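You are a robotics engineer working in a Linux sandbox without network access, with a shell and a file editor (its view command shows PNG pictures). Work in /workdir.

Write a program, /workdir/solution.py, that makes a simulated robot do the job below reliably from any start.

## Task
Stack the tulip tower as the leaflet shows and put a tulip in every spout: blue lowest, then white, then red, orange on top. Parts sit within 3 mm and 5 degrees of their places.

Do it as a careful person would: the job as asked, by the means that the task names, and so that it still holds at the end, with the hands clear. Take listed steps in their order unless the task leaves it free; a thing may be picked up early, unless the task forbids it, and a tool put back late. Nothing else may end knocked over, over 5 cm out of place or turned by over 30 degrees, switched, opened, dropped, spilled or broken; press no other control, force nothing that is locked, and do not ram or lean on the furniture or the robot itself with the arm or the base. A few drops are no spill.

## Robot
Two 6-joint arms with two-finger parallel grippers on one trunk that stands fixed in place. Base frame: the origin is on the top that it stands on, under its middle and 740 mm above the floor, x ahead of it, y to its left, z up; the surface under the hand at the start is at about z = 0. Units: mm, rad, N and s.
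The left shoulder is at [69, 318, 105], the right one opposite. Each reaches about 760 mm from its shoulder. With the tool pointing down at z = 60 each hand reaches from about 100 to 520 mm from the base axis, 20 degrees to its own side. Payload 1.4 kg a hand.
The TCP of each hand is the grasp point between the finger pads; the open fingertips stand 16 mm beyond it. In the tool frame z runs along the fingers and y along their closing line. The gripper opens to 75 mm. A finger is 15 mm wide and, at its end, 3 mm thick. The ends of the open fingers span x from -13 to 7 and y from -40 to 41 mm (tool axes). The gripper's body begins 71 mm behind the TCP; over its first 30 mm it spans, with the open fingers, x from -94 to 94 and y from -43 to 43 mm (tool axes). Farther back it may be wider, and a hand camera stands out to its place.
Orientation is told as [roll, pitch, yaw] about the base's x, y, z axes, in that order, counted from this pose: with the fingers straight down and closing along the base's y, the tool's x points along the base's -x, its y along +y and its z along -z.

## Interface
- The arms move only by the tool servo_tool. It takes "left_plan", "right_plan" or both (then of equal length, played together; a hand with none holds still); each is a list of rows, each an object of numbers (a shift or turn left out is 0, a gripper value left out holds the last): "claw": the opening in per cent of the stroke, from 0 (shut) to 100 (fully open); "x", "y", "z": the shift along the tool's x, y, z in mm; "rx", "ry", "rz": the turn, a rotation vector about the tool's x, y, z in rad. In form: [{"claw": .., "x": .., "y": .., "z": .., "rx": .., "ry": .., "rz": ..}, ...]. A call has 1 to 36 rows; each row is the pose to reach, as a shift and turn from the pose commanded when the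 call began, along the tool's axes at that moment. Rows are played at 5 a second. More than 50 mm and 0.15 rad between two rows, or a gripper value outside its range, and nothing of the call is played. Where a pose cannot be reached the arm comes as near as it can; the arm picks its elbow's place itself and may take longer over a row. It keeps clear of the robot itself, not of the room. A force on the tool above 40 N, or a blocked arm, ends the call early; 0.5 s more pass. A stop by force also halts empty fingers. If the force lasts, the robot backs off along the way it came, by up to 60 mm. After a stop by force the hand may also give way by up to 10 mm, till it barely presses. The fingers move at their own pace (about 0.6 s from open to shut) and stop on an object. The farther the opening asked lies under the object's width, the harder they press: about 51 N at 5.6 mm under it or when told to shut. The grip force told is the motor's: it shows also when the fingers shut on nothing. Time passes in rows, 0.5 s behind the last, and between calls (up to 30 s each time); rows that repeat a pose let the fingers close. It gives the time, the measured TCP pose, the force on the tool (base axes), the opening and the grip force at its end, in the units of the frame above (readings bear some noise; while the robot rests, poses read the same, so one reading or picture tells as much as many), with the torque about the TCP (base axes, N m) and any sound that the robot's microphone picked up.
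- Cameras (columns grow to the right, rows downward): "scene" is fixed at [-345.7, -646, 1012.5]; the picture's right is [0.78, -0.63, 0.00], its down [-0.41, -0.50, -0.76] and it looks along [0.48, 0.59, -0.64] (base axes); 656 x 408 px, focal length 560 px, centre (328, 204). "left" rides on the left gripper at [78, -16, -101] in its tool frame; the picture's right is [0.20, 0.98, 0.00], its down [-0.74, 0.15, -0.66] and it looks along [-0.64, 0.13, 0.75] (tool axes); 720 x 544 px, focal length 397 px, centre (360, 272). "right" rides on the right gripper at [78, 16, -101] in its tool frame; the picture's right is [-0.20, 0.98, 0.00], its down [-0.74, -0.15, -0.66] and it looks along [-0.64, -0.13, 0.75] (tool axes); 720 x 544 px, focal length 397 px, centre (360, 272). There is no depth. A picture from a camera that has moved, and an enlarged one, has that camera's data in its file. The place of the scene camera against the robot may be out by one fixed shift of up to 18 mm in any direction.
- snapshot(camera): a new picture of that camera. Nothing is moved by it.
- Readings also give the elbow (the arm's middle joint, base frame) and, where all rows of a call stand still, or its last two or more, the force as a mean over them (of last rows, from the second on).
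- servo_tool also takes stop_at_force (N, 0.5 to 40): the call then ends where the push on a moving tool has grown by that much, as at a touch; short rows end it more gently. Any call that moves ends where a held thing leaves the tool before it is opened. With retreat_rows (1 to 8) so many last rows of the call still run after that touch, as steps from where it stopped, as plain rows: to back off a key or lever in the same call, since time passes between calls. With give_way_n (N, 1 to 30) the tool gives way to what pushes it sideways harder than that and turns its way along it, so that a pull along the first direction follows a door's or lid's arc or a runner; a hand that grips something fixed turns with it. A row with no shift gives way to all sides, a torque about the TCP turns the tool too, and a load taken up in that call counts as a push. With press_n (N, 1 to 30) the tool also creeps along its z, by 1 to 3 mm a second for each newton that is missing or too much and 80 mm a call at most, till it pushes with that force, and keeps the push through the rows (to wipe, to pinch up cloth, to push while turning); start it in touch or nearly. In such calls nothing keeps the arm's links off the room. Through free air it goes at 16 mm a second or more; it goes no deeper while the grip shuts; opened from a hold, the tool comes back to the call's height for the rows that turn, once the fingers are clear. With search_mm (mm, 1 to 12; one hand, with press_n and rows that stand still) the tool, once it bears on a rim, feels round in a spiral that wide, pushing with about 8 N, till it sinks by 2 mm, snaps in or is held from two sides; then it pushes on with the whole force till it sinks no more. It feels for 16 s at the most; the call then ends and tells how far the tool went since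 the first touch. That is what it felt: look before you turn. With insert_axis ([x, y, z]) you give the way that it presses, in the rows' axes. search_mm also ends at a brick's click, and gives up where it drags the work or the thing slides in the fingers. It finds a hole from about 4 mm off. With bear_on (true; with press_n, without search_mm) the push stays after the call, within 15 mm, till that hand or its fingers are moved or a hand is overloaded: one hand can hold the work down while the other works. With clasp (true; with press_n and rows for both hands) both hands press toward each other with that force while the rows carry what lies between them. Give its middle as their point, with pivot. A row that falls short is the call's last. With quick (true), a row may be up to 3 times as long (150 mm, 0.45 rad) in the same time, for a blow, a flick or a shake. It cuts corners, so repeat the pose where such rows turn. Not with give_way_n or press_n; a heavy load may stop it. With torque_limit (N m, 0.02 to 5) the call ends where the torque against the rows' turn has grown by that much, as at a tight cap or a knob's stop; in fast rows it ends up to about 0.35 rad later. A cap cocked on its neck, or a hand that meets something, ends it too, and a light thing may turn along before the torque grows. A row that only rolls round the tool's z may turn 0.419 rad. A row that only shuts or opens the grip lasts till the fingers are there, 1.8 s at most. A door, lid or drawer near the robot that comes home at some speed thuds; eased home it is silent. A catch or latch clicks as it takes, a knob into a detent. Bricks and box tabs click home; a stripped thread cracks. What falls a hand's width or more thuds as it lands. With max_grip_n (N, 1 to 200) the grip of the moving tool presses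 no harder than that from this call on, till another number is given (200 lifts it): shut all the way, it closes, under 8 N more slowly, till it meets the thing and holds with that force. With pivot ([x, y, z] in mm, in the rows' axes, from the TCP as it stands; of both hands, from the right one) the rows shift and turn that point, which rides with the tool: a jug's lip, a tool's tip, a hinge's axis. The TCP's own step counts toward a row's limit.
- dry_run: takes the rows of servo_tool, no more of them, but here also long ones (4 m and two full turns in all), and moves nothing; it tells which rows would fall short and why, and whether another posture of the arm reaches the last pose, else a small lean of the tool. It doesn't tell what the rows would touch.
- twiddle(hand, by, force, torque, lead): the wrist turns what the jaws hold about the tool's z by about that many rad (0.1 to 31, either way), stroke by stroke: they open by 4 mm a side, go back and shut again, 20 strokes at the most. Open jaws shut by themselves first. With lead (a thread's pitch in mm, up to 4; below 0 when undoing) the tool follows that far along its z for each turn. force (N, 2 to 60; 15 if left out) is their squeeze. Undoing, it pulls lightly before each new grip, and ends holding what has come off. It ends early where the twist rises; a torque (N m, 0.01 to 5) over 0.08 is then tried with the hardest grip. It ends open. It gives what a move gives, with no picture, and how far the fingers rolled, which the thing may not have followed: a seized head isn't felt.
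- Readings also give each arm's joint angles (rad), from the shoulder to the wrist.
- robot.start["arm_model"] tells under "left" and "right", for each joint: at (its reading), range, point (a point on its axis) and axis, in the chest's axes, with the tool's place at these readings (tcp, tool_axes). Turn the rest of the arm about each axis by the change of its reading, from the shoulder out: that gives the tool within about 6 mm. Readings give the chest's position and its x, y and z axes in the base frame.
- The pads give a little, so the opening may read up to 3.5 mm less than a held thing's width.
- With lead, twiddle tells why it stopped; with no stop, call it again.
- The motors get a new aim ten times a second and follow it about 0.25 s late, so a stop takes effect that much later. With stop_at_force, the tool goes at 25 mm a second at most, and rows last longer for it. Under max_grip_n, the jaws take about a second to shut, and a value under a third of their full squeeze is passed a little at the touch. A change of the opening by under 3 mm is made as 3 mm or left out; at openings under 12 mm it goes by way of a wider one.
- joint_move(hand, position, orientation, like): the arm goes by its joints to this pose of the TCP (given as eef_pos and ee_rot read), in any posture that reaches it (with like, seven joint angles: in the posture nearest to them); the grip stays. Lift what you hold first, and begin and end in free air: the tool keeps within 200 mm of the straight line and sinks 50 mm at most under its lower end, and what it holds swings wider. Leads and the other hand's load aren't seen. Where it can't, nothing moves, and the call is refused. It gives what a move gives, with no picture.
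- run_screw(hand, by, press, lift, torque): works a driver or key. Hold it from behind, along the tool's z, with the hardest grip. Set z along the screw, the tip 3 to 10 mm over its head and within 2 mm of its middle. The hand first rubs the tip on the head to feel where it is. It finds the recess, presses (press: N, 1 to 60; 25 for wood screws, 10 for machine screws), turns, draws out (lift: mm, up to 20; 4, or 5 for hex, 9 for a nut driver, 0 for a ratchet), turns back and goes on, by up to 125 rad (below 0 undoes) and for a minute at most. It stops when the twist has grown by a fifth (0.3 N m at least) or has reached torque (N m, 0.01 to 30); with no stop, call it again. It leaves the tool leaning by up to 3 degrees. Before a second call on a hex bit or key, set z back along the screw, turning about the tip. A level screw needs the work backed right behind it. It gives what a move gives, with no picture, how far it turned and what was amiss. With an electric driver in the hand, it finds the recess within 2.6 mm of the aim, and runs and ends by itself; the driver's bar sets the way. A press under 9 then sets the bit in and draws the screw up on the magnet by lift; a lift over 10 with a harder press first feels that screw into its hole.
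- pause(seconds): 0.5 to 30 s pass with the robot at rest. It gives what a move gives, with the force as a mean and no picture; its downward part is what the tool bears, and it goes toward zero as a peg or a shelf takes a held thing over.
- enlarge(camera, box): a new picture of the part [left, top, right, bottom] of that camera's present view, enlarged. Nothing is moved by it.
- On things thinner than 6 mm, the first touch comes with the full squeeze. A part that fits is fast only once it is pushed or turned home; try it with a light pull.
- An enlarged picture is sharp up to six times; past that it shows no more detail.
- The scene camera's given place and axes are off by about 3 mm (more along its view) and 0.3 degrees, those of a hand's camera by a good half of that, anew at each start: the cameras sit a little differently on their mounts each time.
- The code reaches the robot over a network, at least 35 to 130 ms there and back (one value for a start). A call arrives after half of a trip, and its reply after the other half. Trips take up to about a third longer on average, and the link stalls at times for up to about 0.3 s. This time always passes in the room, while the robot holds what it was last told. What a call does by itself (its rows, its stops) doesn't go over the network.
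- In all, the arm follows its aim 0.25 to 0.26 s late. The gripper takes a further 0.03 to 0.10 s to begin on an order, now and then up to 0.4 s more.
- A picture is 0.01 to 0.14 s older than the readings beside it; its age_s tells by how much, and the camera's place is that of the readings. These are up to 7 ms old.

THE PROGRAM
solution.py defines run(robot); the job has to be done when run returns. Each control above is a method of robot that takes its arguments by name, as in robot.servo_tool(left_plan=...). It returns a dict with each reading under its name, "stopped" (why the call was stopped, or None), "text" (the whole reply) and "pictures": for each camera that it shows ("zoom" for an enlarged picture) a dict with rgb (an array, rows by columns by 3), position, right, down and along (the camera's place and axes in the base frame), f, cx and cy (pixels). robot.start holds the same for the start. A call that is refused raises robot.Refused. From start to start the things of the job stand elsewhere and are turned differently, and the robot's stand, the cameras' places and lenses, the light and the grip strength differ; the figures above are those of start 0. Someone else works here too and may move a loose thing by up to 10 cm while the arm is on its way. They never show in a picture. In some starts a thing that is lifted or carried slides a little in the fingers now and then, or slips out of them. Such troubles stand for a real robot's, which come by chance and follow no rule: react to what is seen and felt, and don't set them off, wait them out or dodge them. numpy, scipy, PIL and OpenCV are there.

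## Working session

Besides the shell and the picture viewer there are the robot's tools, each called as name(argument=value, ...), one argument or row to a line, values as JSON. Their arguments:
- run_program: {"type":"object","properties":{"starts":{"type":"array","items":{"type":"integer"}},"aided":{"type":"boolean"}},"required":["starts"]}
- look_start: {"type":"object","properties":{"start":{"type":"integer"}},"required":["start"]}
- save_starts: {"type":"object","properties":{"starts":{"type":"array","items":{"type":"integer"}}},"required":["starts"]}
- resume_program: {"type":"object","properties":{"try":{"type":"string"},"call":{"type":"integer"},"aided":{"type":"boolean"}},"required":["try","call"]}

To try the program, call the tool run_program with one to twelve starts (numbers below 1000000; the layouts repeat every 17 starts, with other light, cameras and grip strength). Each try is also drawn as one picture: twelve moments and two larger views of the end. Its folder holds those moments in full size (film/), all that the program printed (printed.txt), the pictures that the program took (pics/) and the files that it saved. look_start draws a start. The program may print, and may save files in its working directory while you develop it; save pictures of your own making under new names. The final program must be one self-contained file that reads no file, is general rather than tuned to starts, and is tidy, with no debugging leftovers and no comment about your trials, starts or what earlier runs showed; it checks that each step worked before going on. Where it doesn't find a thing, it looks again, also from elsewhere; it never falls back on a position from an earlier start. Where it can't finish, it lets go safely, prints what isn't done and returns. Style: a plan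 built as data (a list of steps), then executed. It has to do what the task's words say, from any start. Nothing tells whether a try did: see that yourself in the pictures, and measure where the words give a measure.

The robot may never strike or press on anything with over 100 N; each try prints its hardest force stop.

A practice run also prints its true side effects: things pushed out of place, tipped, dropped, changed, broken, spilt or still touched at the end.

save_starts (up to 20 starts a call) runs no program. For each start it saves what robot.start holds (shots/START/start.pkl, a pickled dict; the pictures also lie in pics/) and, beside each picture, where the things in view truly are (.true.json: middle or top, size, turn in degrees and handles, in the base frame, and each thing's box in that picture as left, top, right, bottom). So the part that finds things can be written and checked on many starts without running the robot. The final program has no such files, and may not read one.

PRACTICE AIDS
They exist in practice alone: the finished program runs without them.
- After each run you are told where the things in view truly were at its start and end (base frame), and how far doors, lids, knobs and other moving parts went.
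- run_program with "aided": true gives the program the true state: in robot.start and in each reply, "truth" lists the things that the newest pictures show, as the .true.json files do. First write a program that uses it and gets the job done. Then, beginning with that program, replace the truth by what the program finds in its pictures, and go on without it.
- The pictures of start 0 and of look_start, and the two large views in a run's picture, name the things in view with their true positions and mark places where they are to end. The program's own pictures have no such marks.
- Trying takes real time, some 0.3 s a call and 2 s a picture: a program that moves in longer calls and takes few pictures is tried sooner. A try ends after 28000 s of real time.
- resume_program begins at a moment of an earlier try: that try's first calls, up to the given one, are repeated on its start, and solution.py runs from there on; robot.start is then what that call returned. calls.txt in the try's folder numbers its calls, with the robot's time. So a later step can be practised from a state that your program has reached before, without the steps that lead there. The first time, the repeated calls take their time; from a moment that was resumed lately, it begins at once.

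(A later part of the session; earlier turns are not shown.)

```bash
cd /workdir; ls; ls dev runs; wc -l dev/p*.py; cat dev/mk.sh; tail -5 /tmp/mon.txt
```

```text
__pycache__
dev
mont.py
pics
runs
shots
solution.py
start0
dev:
acc.py
acc2.py
acc3.py
cal0.py
cal1.py
cal2.py
cal3.py
cal4.py
cases.py
cs.py
drv.py
drv2.py
drv3.py
dv.py
ed.py
err0.pkl
err1.py
err17.pkl
err2.py
err3.py
g1.py
g2.py
g3.py
g4.py
kin0.py
mk.sh
p1_geometry.py
p2_shapes.py
p3_parts.py
p4_vision.py
p4b_finding.py
p5_kinematics.py
p6_arm.py
p7_paths.py
p8_bench.py
p9_grasps.py
p9b_handling.py
p9c_plan.py
par.pkl
pl.py
rp.py
t1.py
t10.py
t11.py
t12.py
t13.py
t2.py
t3.py
t4.py
t5.py
t6.py
t7.py
t8.py
t9.py
w.py
x1.py
x2.py
x3.py
x4.py
x5.py
z_dev.py

runs:
010_start0
011_start0
012_start0
013_start0
014_start1
015_start0
015_start1
015_start2
015_start22
015_start27
015_start28
015_start3
015_start38
015_start6
015_start7
015_start8
015_start9
016_start0
016_start7
017_start0
017_start1
017_start2
017_start22
017_start3
017_start38
017_start6
017_start7
017_start8
018_start1
018_start6
019_start1
019_start22
019_start6
019_start8
020_start1
020_start22
020_start6
020_start8
021_start0
021_start2
021_start27
021_start3
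021_start7
021_start9
    97 dev/p1_geometry.py
   171 dev/p2_shapes.py
   158 dev/p3_parts.py
   296 dev/p4_vision.py
   111 dev/p4b_finding.py
   104 dev/p5_kinematics.py
   238 dev/p6_arm.py
   113 dev/p7_paths.py
   283 dev/p8_bench.py
   162 dev/p9_grasps.py
   215 dev/p9b_handling.py
   146 dev/p9c_plan.py
     7 dev/pl.py
  2101 total
#!/bin/bash
# usage: mk.sh [extra files]  -> /workdir/solution.py
cd /workdir/dev
cat $(ls p[0-9]*_*.py | tr _ ! | LC_ALL=C sort | tr ! _) "$@" > /workdir/solution.py
python -m py_compile /workdir/solution.py && wc -l /workdir/solution.py
0.07 0.13 0.25 2/128 5911
Mem:            3984         336        3663          13         216        3648
0.05 0.12 0.24 2/128 5915
Mem:            3984         338        3500          13         382        3646
0.20 0.15 0.25 3/131 5967
```

```bash
cd /workdir/dev; cat p1*.py p2*.py p3*.py
```

```text
import contextlib
import copy
import itertools
from dataclasses import dataclass, field

import cv2
import numpy as np
from scipy import linalg, ndimage
from scipy.optimize import linear_sum_assignment
from scipy.sparse import csgraph
from scipy.spatial import ConvexHull
from scipy.spatial.distance import cdist
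from scipy.spatial.transform import Rotation

# ---------------------------------------------------------------- geometry (mm, rad, 4 x 4 poses)

EX, EY, EZ = np.eye(3)
DEG = np.pi / 180


def unit(v):
    v = np.asarray(v, float)
    return v / np.maximum(np.linalg.norm(v, axis=-1, keepdims=True), 1e-9)


def norm(v):
    return np.linalg.norm(v, axis=-1)


def rot(vector):
    return Rotation.from_rotvec(np.asarray(vector, float)).as_matrix()


def rotvec(matrix):
    return Rotation.from_matrix(matrix).as_rotvec()


def frame(position=(0, 0, 0), turn=np.eye(3)):
    position, turn = np.asarray(position, float), np.asarray(turn, float)
    pose = np.zeros(np.broadcast_shapes(position.shape[:-1], turn.shape[:-2]) + (4, 4))
    pose[..., :3, :3], pose[..., :3, 3], pose[..., 3, 3] = turn, position, 1
    return pose


def spin(vector):
    return frame(turn=rot(vector))


def inv(pose):
    back = np.swapaxes(pose[..., :3, :3], -1, -2)
    return frame(-(back @ pose[..., :3, 3:])[..., 0], back)


def place(pose, points):
    return np.asarray(points, float) @ pose[:3, :3].T + pose[:3, 3]


def shifted(pose, by):
    return frame(by) @ pose


def nudged(pose, step, centre):
    """The pose turned by step[3:] about a centre and shifted by step[:3]."""
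    return frame(centre + step[:3]) @ spin(step[3:]) @ frame(-centre) @ pose


def offset(start, end, centre):
    """The step with which nudged() takes start to end."""
    change = end @ inv(start)
    return np.r_[place(change, centre) - centre, rotvec(change[:3, :3])]


def turn_between(a, b):
    a, b = unit(a), unit(b)
    return unit(np.cross(a, b)) * np.arctan2(norm(np.cross(a, b)), a @ b)


def angle_between(a, b):
    return np.arccos(np.clip(np.sum(unit(a) * unit(b), -1), -1, 1))


def along(position, axis):
    """A frame at a position with its z along an axis."""
    return frame(position, rot(turn_between(EZ, axis)) if unit(axis)[2] > -0.999 else rot(EX * np.pi))


def blend(start, end, share):
    step = offset(start, end, start[:3, 3])
    return nudged(start, step * share, start[:3, 3])


def ring(count):
    angle = (np.arange(count) + 0.5) * 2 * np.pi / count
    return np.c_[np.cos(angle), np.sin(angle), np.zeros(count)]


QUARTERS = [spin(EZ * k * np.pi / 2) for k in range(4)]


# ---------------------------------------------------------------- shapes: convex solids and their edges

OTHER, WHITE, BLUE, GREEN, RED, ORANGE, YELLOW, BEECH, BLACK, PAINTED, BLOSSOM = range(11)
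PLANES = 16
PETALS = ring(6)[:, :2]
HALF_MOTIF = [[(0.5, 1), (0.37, 1), (0.5, 0.845)], [(0.5, 0), (0.37, 0), (0.5, 0.135)],
              [(0.4, 0.307), (0.222, 0.382), (0.044, 0.278), (0.246, 0.235)], PETALS * (0.103, 0.142) + (0.28, 0.605)]
MOTIF = (HALF_MOTIF + [np.multiply(outline, (-1, 1)) for outline in HALF_MOTIF]
         + [[(-0.106, 0.265), (0.106, 0.265), (0.064, 0.052), (-0.064, 0.052)], PETALS * (0.133, 0.183) + (0, 0.775)])


class Shape:
    """Convex solids for sight lines and clearance, their visible edges, and beads (spheres) that fill them."""

    def __init__(self, spacing=2.0):
        self.spacing = spacing
        self.planes, self.corners, self.paints = [], [], []
        self.marks, self.limbs, self.beads = [], [], []

    def hull(self, corners, paint):
        corners = np.asarray(corners, float)
        planes = np.unique(ConvexHull(corners).equations.round(5), axis=0)
        self.planes.append(np.resize(planes, (PLANES, 4)))
        self.corners.append(corners)
        self.paints.append(paint)

    def count(self, length):
        return max(1, round(length / self.spacing))

    def line(self, start, end, towards=(0, 0, 0), facing=(0, 0, 0)):
        """A straight edge. A painted one has its blue side towards, on a face that looks along facing."""
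        start, end = np.asarray(start, float), np.asarray(end, float)
        count = self.count(norm(end - start))
        for share in (np.arange(count) + 0.5) / count:
            self.marks.append(np.r_[start + share * (end - start), unit(end - start), towards, facing])

    def circle(self, pose, radius):
        for out in ring(self.count(2 * np.pi * radius)):
            self.marks.append(np.r_[place(pose, out * radius), pose[:3, :3] @ np.cross(EZ, out), np.zeros(6)])

    def box(self, low, high, paint, pose=np.eye(4), bevel=0.0):
        corners = np.array(list(itertools.product(*zip(low, high))), float)
        self.hull(place(pose, corners), paint)
        if bevel is not None:
            inner = place(pose, corners - np.sign(corners - corners.mean(0)) * bevel)
            for i, bit in itertools.product(range(8), (1, 2, 4)):
                if not i & bit:
                    self.line(inner[i], inner[i | bit])

    def string(self, start, end, radius, step=None):
        count = int(np.ceil(norm(np.subtract(end, start)) / (step or max(1.3 * radius, 6)))) + 1
        self.beads += [np.r_[point, radius] for point in np.linspace(start, end, count)]

    def foot(self, width, height):
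        """A square plug with a chamfered end."""
        low, high = (width / 2 - 1.6) * np.array([1, 1, 0]), width / 2 * np.array([1, 1, 0])
        self.hull([place(quarter, p) for quarter in QUARTERS for p in (low, high + 1.7 * EZ, high + height * EZ)], WHITE)
        for quarter, turned in zip(QUARTERS, QUARTERS[1:] + QUARTERS[:1]):
            for corner in (low, high + 1.7 * EZ):
                self.line(place(quarter, corner), place(turned, corner))
            self.line(place(quarter, high + 1.7 * EZ), place(quarter, high + height * EZ))

    def block(self, width, foot, top, paint, bevel=0.0):
        self.box((-width / 2, -width / 2, foot), (width / 2, width / 2, top), paint, bevel=bevel)

    def rim(self, width, hollow, foot, top, paint, bevel=0.0):
        """Four walls round a square recess."""
        for quarter in QUARTERS:
            self.box((hollow / 2, -width / 2, foot), (width / 2, width / 2, top), paint, quarter, None)
            for half in (width / 2 - bevel, hollow / 2 + bevel):
                for a, b in (((-half, top - bevel), (half, top - bevel)), ((-half, foot), (half, foot)),
                             ((half, foot), (half, top - bevel))):
                    self.line(place(quarter, (half, *a)), place(quarter, (half, *b)))

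    def lathe(self, pose, profile, circles=(), outlined=True):
        """A turned body from rows of (height, radius, paint up to the next row)."""
        for (z0, r0, paint), (z1, r1, _) in zip(profile, profile[1:]):
            self.hull(place(pose, np.r_[ring(12) * r0 + EZ * z0, ring(12) * r1 + EZ * z1]), paint)
            count = self.count(z1 - z0) if outlined else 0
            for share in (np.arange(count) + 0.5) / max(count, 1):
                self.limbs.append(np.r_[place(pose, EZ * (z0 + share * (z1 - z0))), pose[:3, 2],
                                        r0 + share * (r1 - r0), (r1 - r0) / (z1 - z0)])
        for height, radius in circles:
            self.circle(pose @ frame(EZ * height), radius)

    def decorate(self, width, span, foot, top):
        """The blue motif, span wide, on the four sides of a block."""
        for quarter, outline in itertools.product(QUARTERS, MOTIF):
            points = place(quarter, [(width / 2, u * span, foot + v * (top - foot)) for u, v in outline])
            for a, b in zip(points, np.roll(points, -1, 0)):
                inward = np.cross(quarter[:3, 0], unit(b - a))
                self.line(a, b, inward * np.sign(inward @ (points.mean(0) - a)), quarter[:3, 0])

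    def add(self, other, pose):
        """Takes in the solids and edges of another shape."""
        turn = pose[:3, :3].T
        self.planes += list(other.planes @ inv(pose))
        self.corners += [place(pose, corners) for corners in other.corners]
        self.paints += list(other.paints)
        self.marks += list(other.marks @ linalg.block_diag(*[turn] * 4) + np.r_[pose[:3, 3], np.zeros(9)])
        self.limbs += list(other.limbs @ linalg.block_diag(turn, turn, np.eye(2)) + np.r_[pose[:3, 3], np.zeros(5)])

    def done(self):
        self.planes, self.paints = np.array(self.planes), np.array(self.paints)
        self.centres = np.array([(c.min(0) + c.max(0)) / 2 for c in self.corners])
        self.radii = np.array([norm(c - m).max() for c, m in zip(self.corners, self.centres)])
        self.marks, self.limbs = np.reshape(self.marks, (-1, 12)), np.reshape(self.limbs, (-1, 8))
        self.beads = np.reshape(self.beads, (-1, 4))
        self.vertices = np.concatenate(self.corners)
        self.middle = (self.vertices.min(0) + self.vertices.max(0)) / 2
        self.reach = norm(self.vertices - self.middle).max()
        return self

    def edges(self, eye):
        """Rows of (point, tangent, blue side, face normal) with the outlines as seen from eye."""
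        centre, axis, radius, slope = self.limbs[:, :3], self.limbs[:, 3:6], self.limbs[:, 6], self.limbs[:, 7]
        height = np.sum((eye - centre) * axis, 1)
        across = eye - centre - height[:, None] * axis
        cos = np.clip((radius + slope * height) / np.maximum(norm(across), 1e-6), -1, 1)[:, None]
        rows = [self.marks]
        for side in (1, -1):
            out = cos * unit(across) + side * np.sqrt(1 - cos ** 2) * np.cross(axis, unit(across))
            tangent = unit(axis + slope[:, None] * out) * (abs(cos) < 0.97)
            rows.append(np.c_[centre + radius[:, None] * out, tangent, np.zeros((len(out), 6))])
        return np.concatenate(rows)


class Solids:
    """Shapes at their poses, gathered for ray casts and distances."""

    def __init__(self, placed):
        placed = list(placed)
        planes = [np.zeros((0, PLANES, 4))] + [shape.planes @ inv(pose) for shape, pose in placed]
        self.planes = np.concatenate(planes).astype(np.float32)
        self.centres = np.concatenate([np.zeros((0, 3))] + [place(pose, shape.centres) for shape, pose in placed])
        self.radii = np.concatenate([[]] + [shape.radii for shape, _ in placed])
        self.paints = np.concatenate([[]] + [shape.paints for shape, _ in placed]).astype(int)
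        self.middles = np.reshape([place(pose, shape.middle) for shape, pose in placed], (-1, 3))
        self.reaches = np.array([shape.reach for shape, _ in placed])
        self.firsts = np.cumsum([0] + [len(shape.radii) for shape, _ in placed])

    def cast(self, eye, rays, shrink=0.0):
        """Distance to the first solid along each unit ray (inf for none), and its number (-1)."""
        to = self.centres - eye
        ray, solid = np.nonzero(np.maximum(rays @ to.T, 0) ** 2 >= np.sum(to ** 2, 1) - self.radii ** 2)
        start = (self.planes @ np.r_[eye, 1].astype(np.float32))[solid] + np.float32(shrink)
        rate = (self.planes[solid, :, :3] @ rays[ray, :, None].astype(np.float32))[..., 0]
        cut = -start / np.where(abs(rate) < 1e-7, 1e-7, rate)
        enter = np.where(rate <= -1e-7, cut, 0).max(1, initial=0)
        leave = np.where(rate > -1e-7, cut, np.inf).min(1, initial=np.inf)
        hits = np.flatnonzero((enter > 0) & (enter < leave))
        hits = hits[np.argsort(-enter[hits])]
        depth, which = np.full(len(rays), np.inf), np.full(len(rays), -1)
        depth[ray[hits]], which[ray[hits]] = enter[hits], solid[hits]
        return depth, which

    def distance(self, points, most):
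        """Distance from each point to the nearest solid, no more than that point's most."""
        nearest = np.array(most, float)
        point, group = np.nonzero(cdist(points, self.middles) < self.reaches + nearest[:, None])
        counts = np.diff(self.firsts)[group]
        point = np.repeat(point, counts)
        solid = np.arange(len(point)) + np.repeat(self.firsts[group] + counts - np.cumsum(counts), counts)
        rough = norm(points[point] - self.centres[solid]) - self.radii[solid]
        point, solid, rough = (column[rough < nearest[point]] for column in (point, solid, rough))
        planes = self.planes[solid]
        gaps = (planes[..., :3] @ points[point, :, None].astype(np.float32))[..., 0] + planes[..., 3]
        np.minimum.at(nearest, point, np.maximum(gaps.max(1, initial=-np.inf), rough))
        return nearest


# ---------------------------------------------------------------- the things of the job; origins are at their feet

SPOUT_LEAN, DROOP = 35 * DEG, 3.7 * DEG
SPOUT = [(-36, 4, WHITE), (-32, 7.2, WHITE), (-8.9, 7.2, BLUE), (-5.4, 7.2, WHITE), (0, 8.7, WHITE)]
SPOUT_CIRCLES = [(-8.9, 7.2), (-5.4, 7.2), (0, 8.7), (0, 6.2)]


def spout_frames(width):
    """The mouths of a tier's spouts, z pointing out of them."""
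    mouth = frame((width / np.sqrt(2) + 21.1, 0, 45.9), rot(EY * SPOUT_LEAN))
    return [quarter @ spin(EZ * np.pi / 4) @ mouth for quarter in QUARTERS]


def tier_shape(width, foot, hollow):
    shape = Shape()
    shape.foot(foot, 9)
    shape.block(width, 9, 50.8, PAINTED, 0.3)
    shape.decorate(width, 0.809 * width, 13.6, 45.3)
    shape.rim(width + 0.5, hollow, 50.8, 58, BLUE, 0.2)
    for mouth in spout_frames(width):
        shape.lathe(mouth, SPOUT, SPOUT_CIRCLES)
        shape.string(place(mouth, -29 * EZ), place(mouth, -5 * EZ), 9)
    for quarter in QUARTERS:
        shape.string(place(quarter, (width / 2 - 11, width / 2 - 11, 12)),
                     place(quarter, (width / 2 - 11, width / 2 - 11, 48)), 14)
    return shape.done()


def plinth_shape():
    shape = Shape(3.0)
    shape.block(114.3, 0, 13, WHITE, 0.5)
    shape.block(105.9, 13, 15.5, BLUE, 0.2)
    shape.block(90, 15.5, 51.8, PAINTED, 0.5)
    shape.decorate(90, 73, 20.1, 47.5)
    shape.rim(79.2, 45.4, 51.8, 60, WHITE, 0.4)
    return shape.done()


def spire_shape():
    shape = Shape(1.2)
    shape.foot(25.8, 7.6)
    shape.block(33.3, 7.6, 29.8, PAINTED, 0.4)
    shape.decorate(33.3, 26.8, 10.3, 27.5)
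    neck = [(29.8, 13.6, BLUE), (36.3, 7.25, WHITE), (61.1, 7.25, BLUE), (64.8, 7.25, WHITE), (70, 8.6, WHITE)]
    shape.lathe(np.eye(4), neck, [row[:2] for row in neck] + [(70, 6)])
    shape.string(40 * EZ, 64 * EZ, 9)
    shape.string(17 * EZ, 17 * EZ, 22)
    return shape.done()


TULIP_HEAD = [(83, 3.5), (84.5, 7.5), (87, 9.5), (91, 11.2), (96, 12), (101, 11.9), (107, 11)]
TULIP_MIDDLE, TULIP_TOP = 98, 115
HOLES = [np.array([x, y, 8.5]) for x in (-23, 23) for y in (-69, -23, 23, 69)]
HOLE_DEPTH = 23.5


def tulip_shape(paint):
    shape = Shape(1.5)
    shape.lathe(np.eye(4), [(0, 1.4, GREEN), (1.6, 2.7, GREEN), (83, 2.7, GREEN)], [(0, 1.2)])
    shape.lathe(np.eye(4), [(*row, paint) for row in TULIP_HEAD])
    shape.lathe(np.eye(4), [(107, 11, BLACK), (TULIP_TOP, 9.5, BLACK)], outlined=False)
    shape.string(3 * EZ, 80 * EZ, 3.5, 7)
    shape.string(94 * EZ, 105 * EZ, 12)
    return shape.done()


def holder_shape():
    shape = Shape(1.5)
    shape.box((-42.4, -88.3, 0), (42.4, 88.3, 32), BEECH, bevel=0.3)
    for hole in HOLES:
        shape.circle(frame(hole + HOLE_DEPTH * EZ), 3.6)
    return shape.done()


def leaflet_shape():
    shape = Shape(8.0)
    shape.box((0, -202, 0), (1.5, 202, 305), WHITE, spin(EY * 0.52), 0)
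    shape.box((2, -202, 0), (150, 202, 1.5), OTHER, bevel=None)
    return shape.done()


def resting_poses(shape, balance):
    """The poses in which a shape can lie on the table, tipped about its y; balance is the height of its weight."""
    outline = shape.vertices[:, [0, 2]]
    hull, poses = ConvexHull(outline), []
    for (x, z, depth), ends in zip(hull.equations, hull.simplices):
        first, second = (outline[ends] - (0, balance)) @ (z, -x)
        if first * second < 0 and x > -1e-6 and abs(first - second) > 15:
            turn = spin(EY * np.arctan2(x, -z))
            poses.append(shifted(turn, -place(turn, shape.middle) * (1, 1, 0) - depth * EZ))
    return sorted(poses, key=lambda pose: -pose[2, 2])


def grip_pose(tilt, x, z, short=0.0):
    """The tool's pose in a thing's frame: leaning by tilt degrees, and stopping short of the point x, 0, z."""
    return frame((x, 0, z), rot(-tilt * DEG * EY) @ TOOL_DOWN) @ frame(-short * EZ)


@dataclass(eq=False)
class Kind:
    """What a thing looks like, how it can lie, how to take it, and the seats that it offers to others.

    Grips are pairs of a tool pose and its cost; width is what they hold; entry is how deep it goes into a seat.
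    """
    name: str
    shape: Shape
    telltales: tuple
    turns: int = 4
    rests: list = field(default_factory=lambda: [np.eye(4)])
    width: float = 0.0
    grips: list = ()
    entry: float = 0.0
    seats: dict = field(default_factory=dict)
    weight: float = 0.1

    @property
    def is_tulip(self):
        return self.turns > 4

    @property
    def opening(self):
        return min(self.width + (15 if self.is_tulip else 20), OPEN_GAP)


def tier_kind(name, width, foot, hollow, weight):
    shape = tier_shape(width, foot, hollow)
    seats = {"top": [frame(50.2 * EZ)], "spout": [mouth @ frame(-SPOUT_DEPTH * EZ) for mouth in spout_frames(width)]}
    grips = [(grip_pose(*row), min(((row[0] - 25) / 22) ** 2, 9)) for row in TIER_GRIPS]
    return Kind(name, shape, (BLUE, WHITE), 4, resting_poses(shape, 31), width, grips, 7.2, seats, weight)


def tulip_kind(name, paint):
    shape = tulip_shape(paint)
    grips = [(grip_pose(tilt, 0, TULIP_MIDDLE, short), ((tilt - 15) / 35) ** 2 + abs(short) / 7)
             for short, least, most in TULIP_GRIPS for tilt in range(least, most + 1, 10)]
    return Kind(name, shape, (paint, GREEN), 24, resting_poses(shape, 82)[:1], 23, grips, SPOUT_DEPTH)


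TOOL_DOWN = np.diag([-1.0, 1, -1])
TIER_GRIPS = [(-50, -1, 67), (-45, -4, 66), (-38, -6, 64), (-30, -6, 61), (-20, -6, 59), (-10, -4, 56), (0, -3, 53),
              (10, -3, 50), (20, -2, 47), (30, -1, 46), (40, 0, 47), (50, 0, 50), (60, 2, 53), (70, 6, 54)]
TULIP_GRIPS = [(0, -20, 120), (9, 40, 120), (-15, 30, 80), (-28, 35, 75)]
OPEN_GAP = 75.0
SPOUT_DEPTH = 30.0
PLINTH = Kind("plinth", plinth_shape(), (BLUE, WHITE), seats={"top": [frame(51.2 * EZ)]})
LARGE = tier_kind("large tier", 58, 44, 40.8, 1.9)
MEDIUM = tier_kind("medium tier", 50, 39.3, 33.5, 1.45)
SMALL = tier_kind("small tier", 42, 32, 27, 1.05)
SPIRE = Kind("spire", spire_shape(), (BLUE, WHITE), 4, resting_poses(spire_shape(), 24), 33.3,
             [(grip_pose(tilt, 0, 25, 7), ((tilt - 25) / 30) ** 2) for tilt in range(0, 100, 8)], 7.2,
             {"spout": [frame((70 - SPOUT_DEPTH) * EZ)]}, 0.3)
TULIPS = {paint: tulip_kind(name + " tulip", paint) for paint, name in
          ((BLUE, "blue"), (WHITE, "white"), (RED, "red"), (ORANGE, "orange"), (YELLOW, "yellow"))}
SOME_TULIP = tulip_kind("tulip", BLOSSOM)
HOLDER = Kind("holder", holder_shape(), (RED, YELLOW, BEECH), 2, seats={"hole": [frame(hole) for hole in HOLES]})
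LEAFLET = Kind("leaflet", leaflet_shape(), (WHITE, WHITE), 1)
```

```bash
cd /workdir/dev; cat p4_*.py p4b*.py
```

```text
# ---------------------------------------------------------------- vision: fitting shapes to pictures

PLAIN = 0.42


def ramp(value, low, high):
    return np.clip((value - low) / (high - low), 0, 1)


def spread(shift, turn):
    """A covariance from standard deviations in mm and degrees."""
    return np.diag(np.r_[np.broadcast_to(shift, 3), np.broadcast_to(turn, 3) * DEG] ** 2)


@dataclass(eq=False)
class Body:
    """A pose on a parent. Its doubt is a covariance of steps about the pivot, in the parent's axes."""
    local: np.ndarray
    doubt: np.ndarray = None
    shape: Shape = None
    pivot: np.ndarray = None
    parent: object = None

    @property
    def pose(self):
        return self.local if self.parent is None else self.parent.pose @ self.local

    @property
    def anchor(self):
        return place(self.local, self.shape.middle if self.pivot is None else self.pivot)

    @property
    def centre(self):
        return place(self.pose, self.shape.middle)

    def chain(self):
        """Itself and its parents, as far as they are in doubt."""
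        return ([] if self.doubt is None else [self]) + (self.parent.chain() if self.parent else [])

    def lever(self, points):
        """The shift of each point for a step of this body."""
        base = np.eye(4) if self.parent is None else self.parent.pose
        arms = place(inv(base), points) - self.anchor
        turns = np.cross(np.eye(3), arms[:, None]).transpose(0, 2, 1)
        return base[:3, :3] @ np.concatenate([np.broadcast_to(np.eye(3), turns.shape), turns], 2)


def camera_pose(picture):
    axes = np.array([picture[name] for name in ("right", "down", "along")], float).T
    return frame(picture["position"], rot(rotvec(axes)))


class Lens:
    """How a camera's picture maps the room."""

    def __init__(self, name, picture, camera):
        self.name, self.camera = name, camera
        self.f, self.centre = picture["f"], np.array([picture["cx"], picture["cy"]]) - 0.5
        self.size = np.array(np.shape(picture["rgb"])[1::-1])

    @property
    def pose(self):
        return self.camera.pose

    @property
    def eye(self):
        return self.pose[:3, 3]

    def at(self, pose):
        moved = copy.copy(self)
        moved.camera = Body(pose)
        return moved

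    def project(self, points):
        local = (points - self.eye) @ self.pose[:3, :3]
        return local[..., :2] / np.maximum(local[..., 2:], 1) * self.f + self.centre

    def rays(self, pixels):
        return unit(np.c_[(pixels - self.centre) / self.f, np.ones(len(pixels))] @ self.pose[:3, :3].T)

    def shows(self, pixels, margin=2):
        return np.all((pixels >= margin) & (pixels < self.size - margin), -1)

    def scale(self, points):
        """Pixels to a mm."""
        return self.f / norm(points - self.eye)

    def sees(self, points, solids, depth=0.0):
        """Which points lie in the picture with nothing before them, or nothing nearer than depth."""
        free = solids.cast(self.eye, unit(points - self.eye))[0] > norm(points - self.eye) - depth
        return free & self.shows(self.project(points))


class View(Lens):
    """A picture, and for each pixel how well it fits each paint."""

    def __init__(self, name, picture, camera):
        super().__init__(name, picture, camera)
        self.rgb = np.asarray(picture["rgb"], np.float32)
        red, green, blue = cv2.split(cv2.GaussianBlur(self.rgb, (0, 0), 0.8))
        light = (red + green + blue) / 3 + 12
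        cool, leafy = (blue - red) / light, (green - (red + blue) / 2) / light
        self.tones = cv2.merge([np.log(light), cool * 0.9, leafy * 1.2])
        hue = (green - blue) / np.maximum(red - blue, 1)
        warm = ramp(-cool, 0.5, 0.9)
        paint = [np.ones_like(light)] * 11
        paint[WHITE] = ramp(-abs(cool), -0.5, -0.22) * ramp(light, 45, 85)
        paint[BLUE] = ramp(cool, 0.1, 0.4)
        paint[GREEN] = ramp((green - np.maximum(red, blue)) / light, -0.02, 0.18)
        paint[RED] = warm * ramp(-hue, -0.2, -0.1)
        paint[ORANGE] = ramp(-cool, 0.8, 1.2) * ramp(hue, 0.1, 0.2) * ramp(-hue, -0.62, -0.5)
        paint[YELLOW] = ramp(-cool, 0.8, 1.1) * ramp(hue, 0.55, 0.68)
        paint[BEECH] = np.maximum(ramp(-cool, 0.15, 0.35) * ramp(hue, 0.35, 0.48), ramp(light, 240, 255))
        paint[BLACK] = ramp(-light, -110, -60) * ramp(-abs(cool), -0.45, -0.25)
        paint[PAINTED] = np.maximum(paint[WHITE], 0.7 * paint[BLUE])
        paint[BLOSSOM] = np.max([paint[k] for k in TULIPS], 0)
        self.paint = np.array(paint)

    def paint_at(self, paints, pixels):
        x, y = np.moveaxis(np.clip(np.rint(pixels).astype(int), 0, self.size - 1), -1, 0)
        return self.paint[paints, y, x]

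    def agreement(self, edges, pixels, gap):
        """How well the paints on the two sides of pixels (edges by any number) are those expected."""
        step = edges.normals[:, None] * gap
        first, second = edges.paints[:, :1], edges.paints[:, 1:]
        a, b = self.paint_at(first, pixels - step), self.paint_at(second, pixels + step)
        spill_a = self.paint_at(first, pixels + step) * (first != OTHER)
        spill_b = self.paint_at(second, pixels - step) * (second != OTHER)
        spill = np.where((first == OTHER) | (second == OTHER), spill_a + spill_b, spill_a * spill_b)
        return a * b * (1 - 0.75 * spill) * self.shows(pixels)


class Edges:
    """The edge points of a shape that a view can see, with the paints expected on their two sides."""

    def __init__(self, view, shape, pose, solids, most=500):
        rows = shape.edges(place(inv(pose), view.eye))
        points = place(pose, rows[:, :3])
        tangents, towards, facing = (rows[:, k:k + 3] @ pose[:3, :3].T for k in (3, 6, 9))
        sight, pixels = unit(points - view.eye), view.project(points)
        painted = norm(facing) > 0
        keep = np.flatnonzero(view.shows(pixels, -0.15 * view.size[1]) & (norm(np.cross(sight, tangents)) > 0.25)
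                              & (~painted | (np.sum(sight * facing, 1) < -0.25)))
        if len(keep) > 3 * most:
            keep = keep[np.sort(np.argsort(keep * 0.618034 % 1)[:3 * most])]
        points, pixels, painted = points[keep], pixels[keep], painted[keep]
        normals = unit(view.project(points + 0.1 * tangents[keep]) - pixels)[:, ::-1] * [-1, 1]
        normals[np.sum((view.project(points + 0.1 * towards[keep]) - pixels) * normals, 1) < 0] *= -1
        depth = norm(points - view.eye)
        gap = normals * np.maximum(1.1 * view.f / depth, 0.7)[:, None]
        hit, which = solids.cast(view.eye, view.rays(np.r_[pixels - gap, pixels + gap]))
        hit, which = hit.reshape(2, -1).T - depth[:, None], which.reshape(2, -1).T
        paints = np.where(which < 0, OTHER, solids.paints[which])
        paints[painted] = WHITE, BLUE
        plain = np.where(paints == PAINTED, WHITE, paints)
        alike = plain[:, 0] == plain[:, 1]
        clear = solids.cast(view.eye, unit(points - view.eye), 0.7)[0] > depth - 0.3
        seen = clear & (hit.max(1) > -4) & (hit.min(1) > -9) & (hit.min(1) < 6) & (plain != BLACK).all(1)
        seen = np.flatnonzero(seen)
        seen = seen[np.sort(np.argsort(seen * 0.618034 % 1)[:most])]
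        self.rows, self.points, self.pixels, self.normals = keep[seen], points[seen], pixels[seen], normals[seen]
        self.paints, self.weights = paints[seen], np.where(alike, 0.3, 1.0)[seen]
        self.scale = view.f / np.median(depth) if len(depth) else 1.0

    def pull(self, view):
        """Pixels along each normal for a shift of its point."""
        local = (self.points - view.eye) @ view.pose[:3, :3]
        pull = np.c_[self.normals, -np.sum(self.normals * local[:, :2], 1) / local[:, 2]] * view.f / local[:, 2:]
        return pull @ view.pose[:3, :3].T

    def profile(self, view, reach, step):
        """Offsets along the normals, how sharply the picture changes there, and how well its paints agree."""
        offsets = np.arange(-reach - step, reach + 1.5 * step, step)
        pixels = (self.pixels[:, None] + self.normals[:, None] * offsets[:, None]).astype(np.float32)
        aside = (self.normals[:, None, ::-1] * [1.2, -1.2]).astype(np.float32)
        tones = sum(cv2.remap(view.tones, pixels + k * aside, None, cv2.INTER_LINEAR, borderMode=cv2.BORDER_REPLICATE)
                    for k in (-1, 0, 1)) / 3
        change = norm(tones[:, 2:] - tones[:, :-2]) / min(step, 1.5)
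        peak = change / (ndimage.maximum_filter1d(change, 2 * round(1.5 / step) + 1) + 1e-6)
        strength = change ** 2 / (change ** 2 + 0.15 ** 2) * peak ** 6
        gap = max(1.8, step, min(0.7 * self.scale, 3))
        return offsets[1:-1], strength, view.agreement(self, pixels[:, 1:-1], gap)


def match(view, edges, blur):
    """For each edge: the offset to the picture's edge within about blur pixels, the trust in it, and its score.

    The score asks less of the paints than the trust does, as shadows and glare change them.
    """
    offsets, strength, agreement = edges.profile(view, 2.5 * blur + 1, max(0.5, blur / 5))
    strength = strength * np.exp(-0.5 * (offsets / blur) ** 2)
    trust = strength * (0.04 + 0.96 * agreement)
    sharp = trust ** 2 + 1e-12
    return sharp @ offsets / sharp.sum(1), trust.max(1), np.max(strength * (0.65 + 0.35 * agreement), 1)


def best_shift(view, groups, reach):
    """The shift in the picture, up to reach pixels, that lays the edges best on its paints, and how well."""
    step = max(reach / 14, 1.2)
    line = np.arange(-int(reach / step), int(reach / step) + 1) * step
    grid = np.stack(np.meshgrid(line, line), -1).reshape(-1, 2)
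    grid = grid[norm(grid) <= reach]
    score = sum(edges.weights @ view.agreement(edges, edges.pixels[:, None] + grid, 1.2 * step) for edges in groups)
    best = np.argmax(score * (1 - 0.15 * (norm(grid) / reach) ** 2))
    return grid[best], score[best] / (sum(edges.weights.sum() for edges in groups) + 5)


def solids_of(bodies):
    return Solids((body.shape, body.pose) for body in bodies)


class Fit:
    """Moves the doubtful bodies and cameras till the shapes lie on the pictures' edges.

    Sightings are pairs of a view and bodies that are sought in it together, as far off as the doubt allows.
    Others are bodies that may hide them.
    """

    def __init__(self, sightings, others, blurs=(0, 6, 4, 3, 2, 1.5, 1.5), sigmas=4):
        self.views, self.sigmas = list(dict.fromkeys(view for view, _ in sightings)), sigmas
        sought = [body for _, bodies in sightings for body in bodies]
        free = dict.fromkeys(link for body in sought + [view.camera for view, _ in sightings] for link in body.chain())
        self.slots = {body: slice(6 * k, 6 * k + 6) for k, body in enumerate(free)}
        self.before = {body: (body.local, body.doubt) for body in free}
        self.found = {}
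        if not free:
            return
        self.doubt = linalg.block_diag(*[body.doubt for body in free])
        known = np.linalg.inv(self.doubt)
        for blur in blurs:
            normal = known.copy()
            pull = known @ np.concatenate([offset(body.local, self.before[body][0], body.anchor) for body in free])
            solids = solids_of(dict.fromkeys(sought + list(others)))
            for view, bodies in sightings:
                for rows, gaps, weights in self.measure(view, bodies, solids, blur):
                    normal += rows.T @ (rows * weights[:, None])
                    pull += rows.T @ (weights * gaps)
            self.doubt = np.linalg.inv(normal)
            for body, slot in self.slots.items():
                body.local = nudged(body.local, self.doubt[slot] @ pull, body.anchor)
        for body, slot in self.slots.items():
            body.doubt = self.doubt[slot, slot]

    def measure(self, view, bodies, solids, blur):
        """Rows of the least squares problem; without blur, from a search for all the bodies at once."""
        near = [body for body in bodies
                if view.shows(view.project(body.centre), -body.shape.reach * view.scale(body.centre))]
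        most = min(1200 // (len(near) + 2), 360) // (1 if blur else 2)
        groups = {body: Edges(view, body.shape, body.pose, solids, most) for body in near}
        groups = {body: edges for body, edges in groups.items() if len(edges.points)}
        self.found.update({(view, body): np.zeros(3) for body in bodies})
        if groups and not blur:
            body = max(groups, key=lambda body: len(groups[body].points))
            across = np.eye(3) - np.outer(*[unit(body.centre - view.eye)] * 2)
            doubt = np.linalg.eigvalsh(across @ self.doubt_between(body, view.camera, body.centre) @ across)[-1]
            shift, _ = best_shift(view, groups.values(), min(self.sigmas * (1 + np.sqrt(doubt)), 80) * groups[body].scale)
        for body, edges in groups.items():
            gaps, trust, score = match(view, edges, blur) if blur else (edges.normals @ shift, 1.0, 1.0)
            expected = edges.weights * view.shows(edges.pixels)
            self.found[view, body] = np.array([np.sum(expected * value) for value in (1, trust, score)])
            rows = (edges.pull(view)[:, None] @ self.relative(body, view.camera, edges.points))[:, 0]
            yield rows, gaps, expected * trust / (2 + (0.5 * edges.scale) ** 2 + ((blur or 8) - 1.5) ** 2)

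    def relative(self, body, other, points):
        """The shift of points of one body against another, for steps of all that is fitted."""
        rows = np.zeros((len(points), 3, 6 * len(self.slots)))
        for owner, sign in ((body, 1), (other, -1)):
            for link in owner.chain():
                if link in self.slots:
                    rows[..., self.slots[link]] += sign * link.lever(points)
        return rows

    def doubt_between(self, body, other, point):
        rows = self.relative(body, other, point[None])[0]
        return rows @ self.doubt @ rows.T

    def tally(self, bodies=None, view=None):
        """How many edges should show, and the sums of their trust and score; of some bodies or one view if given."""
        return sum((row for (seer, body), row in self.found.items()
                    if view in (None, seer) and body in (bodies or [body])), np.zeros(3))

    def shows(self, bodies=None, view=None):
        """Whether bodies show plainly in a view, or in any."""
        tallies = [self.tally(bodies, each) for each in ([view] if view else self.views)]
        return any(score > PLAIN * (count + 8) for count, _, score in tallies)

    def denies(self, bodies=None, view=None):
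        """Whether bodies should show and don't."""
        return self.tally(bodies, view)[0] > 45 and not self.shows(bodies, view)

    def undo(self):
        for body, (local, doubt) in self.before.items():
            body.local, body.doubt = local, doubt


# ---------------------------------------------------------------- vision: finding things on the table

@dataclass(eq=False)
class Thing(Body):
    """A body of a kind. If it is seated, seat is that seat on the parent, and rest how it should lie there."""
    kind: Kind = None
    seat: np.ndarray = None
    play: np.ndarray = None
    rest: np.ndarray = None

    def become(self, other):
        vars(self).update(vars(other))

    def loosen(self):
        """Allows for what may have changed since it was last seen."""
        if self.seat is None:
            self.doubt = self.doubt + self.play
        else:
            self.local, self.doubt = self.rest, self.play


def turned(doubt, pose):
    """A doubt in a pose's own axes, told in those of its parent."""
    both = np.kron(np.eye(2), pose[:3, :3])
    return both @ doubt @ both.T


def seated(kind, parent, seat):
    """A thing in a seat of another; in a leaning seat it droops."""
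    play = spread(0.5, (1.8, 1.8, 1)) if kind.is_tulip else spread((0.5, 0.5, 0.3), (0.25, 0.25, 1.2))
    rest = nudged(seat, np.r_[0, 0, 0, unit(np.cross(EZ, seat[:3, 2])) * DROOP], place(seat, 12 * EZ))
    return Thing(rest, turned(play, seat), kind.shape, 12 * EZ, parent, kind, seat, turned(play, seat), rest)


def table_doubt(thing, shift, turn):
    """The doubt about a thing that rests on the table."""
    upright = abs(thing.local[2, 2]) > 0.99
    doubt = spread((shift, shift, 0.3 if upright else 1.5), (0.1, 0.1, turn) if upright else (2, 2, turn))
    return doubt + spread((0, 0, 2), (0.3, 1.5, 0)) * (thing.shape is LEAFLET.shape)


def standing(kind, pose=np.eye(4), shift=2.0, turn=1.0):
    thing = Thing(pose, shape=kind.shape, kind=kind, play=spread((0.8, 0.8, 0), (0, 0, 0.4)))
    thing.doubt = table_doubt(thing, shift, turn)
    return thing


def whole(group):
    """The kind of the first of some things, with the others on it."""
    root, shape = group[0], Shape()
    if len(group) == 1:
        return copy.copy(root.kind)
    for thing in group:
        shape.add(thing.shape, inv(root.pose) @ thing.pose)
    return Kind(root.kind.name, shape.done(), root.kind.telltales, 1)


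def leads(view, kind, spots, known):
    """The spots at which a kind's telltale paints show outside the known bodies, best first and well apart."""
    mask = np.zeros(view.size[::-1], np.uint8)
    for body in known:
        for corners in body.shape.corners:
            points = place(body.pose, corners)
            if ((points - view.eye) @ view.pose[:3, 2]).min() > 5:
                cv2.fillConvexPoly(mask, cv2.convexHull(np.rint(view.project(points)).astype(np.int32)), 1)
    mask = cv2.dilate(mask, np.ones((5, 5), np.uint8))
    points = spots + EZ * (12 if kind.is_tulip else kind.shape.middle[2])
    points = points[view.shows(view.project(points))]
    pixels, covers = view.project(points), []
    for paint, share in itertools.product(kind.telltales, (0.4, 0.75)):
        half = share * kind.shape.reach * view.scale(points)[:, None]
        (x0, y0), (x1, y1) = (np.clip(np.rint(pixels + way * half), 0, view.size).astype(int).T for way in (-1, 1))
        total = cv2.integral(view.paint[paint] * (1 - mask))
        covers.append((total[y1, x1] - total[y0, x1] - total[y1, x0] + total[y0, x0]) / (4 * half[:, 0] ** 2))
    strength, found = np.exp(np.log(np.maximum(covers, 0.0005)).mean(0)), []
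    while len(points) and strength.max() > 0.012 and len(found) < 8:
        found.append(points[strength.argmax()] * (1, 1, 0))
        strength = strength * (norm(points - points[strength.argmax()]) > max(0.8 * kind.shape.reach, 50))
    return found


def guesses(view, kind, spot, rests):
    """Poses of a kind near a spot, each with how well it lies on the picture's paints."""
    for rest in rests:
        whole = 360 // kind.turns if abs(rest[2, 2]) > 0.99 else 360
        for yaw in np.arange(-30, 31, 10) if kind.shape is LEAFLET.shape else np.arange(0, whole, 15):
            pose = spin(EZ * yaw * DEG) @ rest
            middle = spot + place(pose, kind.shape.middle) * EZ
            pose = shifted(pose, middle - place(pose, kind.shape.middle))
            edges = Edges(view, kind.shape, pose, Solids([(kind.shape, pose)]), 110)
            if len(edges.points):
                shift, score = best_shift(view, [edges], max(42, 0.55 * kind.shape.reach) * edges.scale)
                ray = view.rays(view.project(middle[None]) + shift)[0]
                if ray[2] < -0.1:
                    yield score, shifted(pose, view.eye + ray * (middle - view.eye)[2] / ray[2] - middle)


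def recognise(view, kinds, spot, known, fallen):
    """The share of edges that show, the kind and the pose of what fits best near a spot."""
    results, sight = [(0, None, None)], np.r_[unit(spot - view.eye), 0, 0, 0]
    for kind in kinds:
        options = guesses(view, kind, spot, kind.rests if fallen else kind.rests[:1])
        for _, pose in sorted(options, key=lambda option: -option[0])[:4 if fallen else 3]:
            trial, thing = view.at(view.pose), standing(kind, pose, 0.06 * kind.shape.reach, 8)
            trial.camera.pivot, trial.camera.doubt = np.zeros(3), np.outer(sight, sight) * 12 ** 2 + spread(0.01, 0.001)
            fit = Fit([(trial, [thing])], known, (0, 8, 6, 4, 3, 2, 2))
            count, trust, _ = fit.tally()
            results.append((trust / (count + 5) * ramp(count, 20, 80), kind, thing.pose))
    return max(results, key=lambda result: result[0])
```

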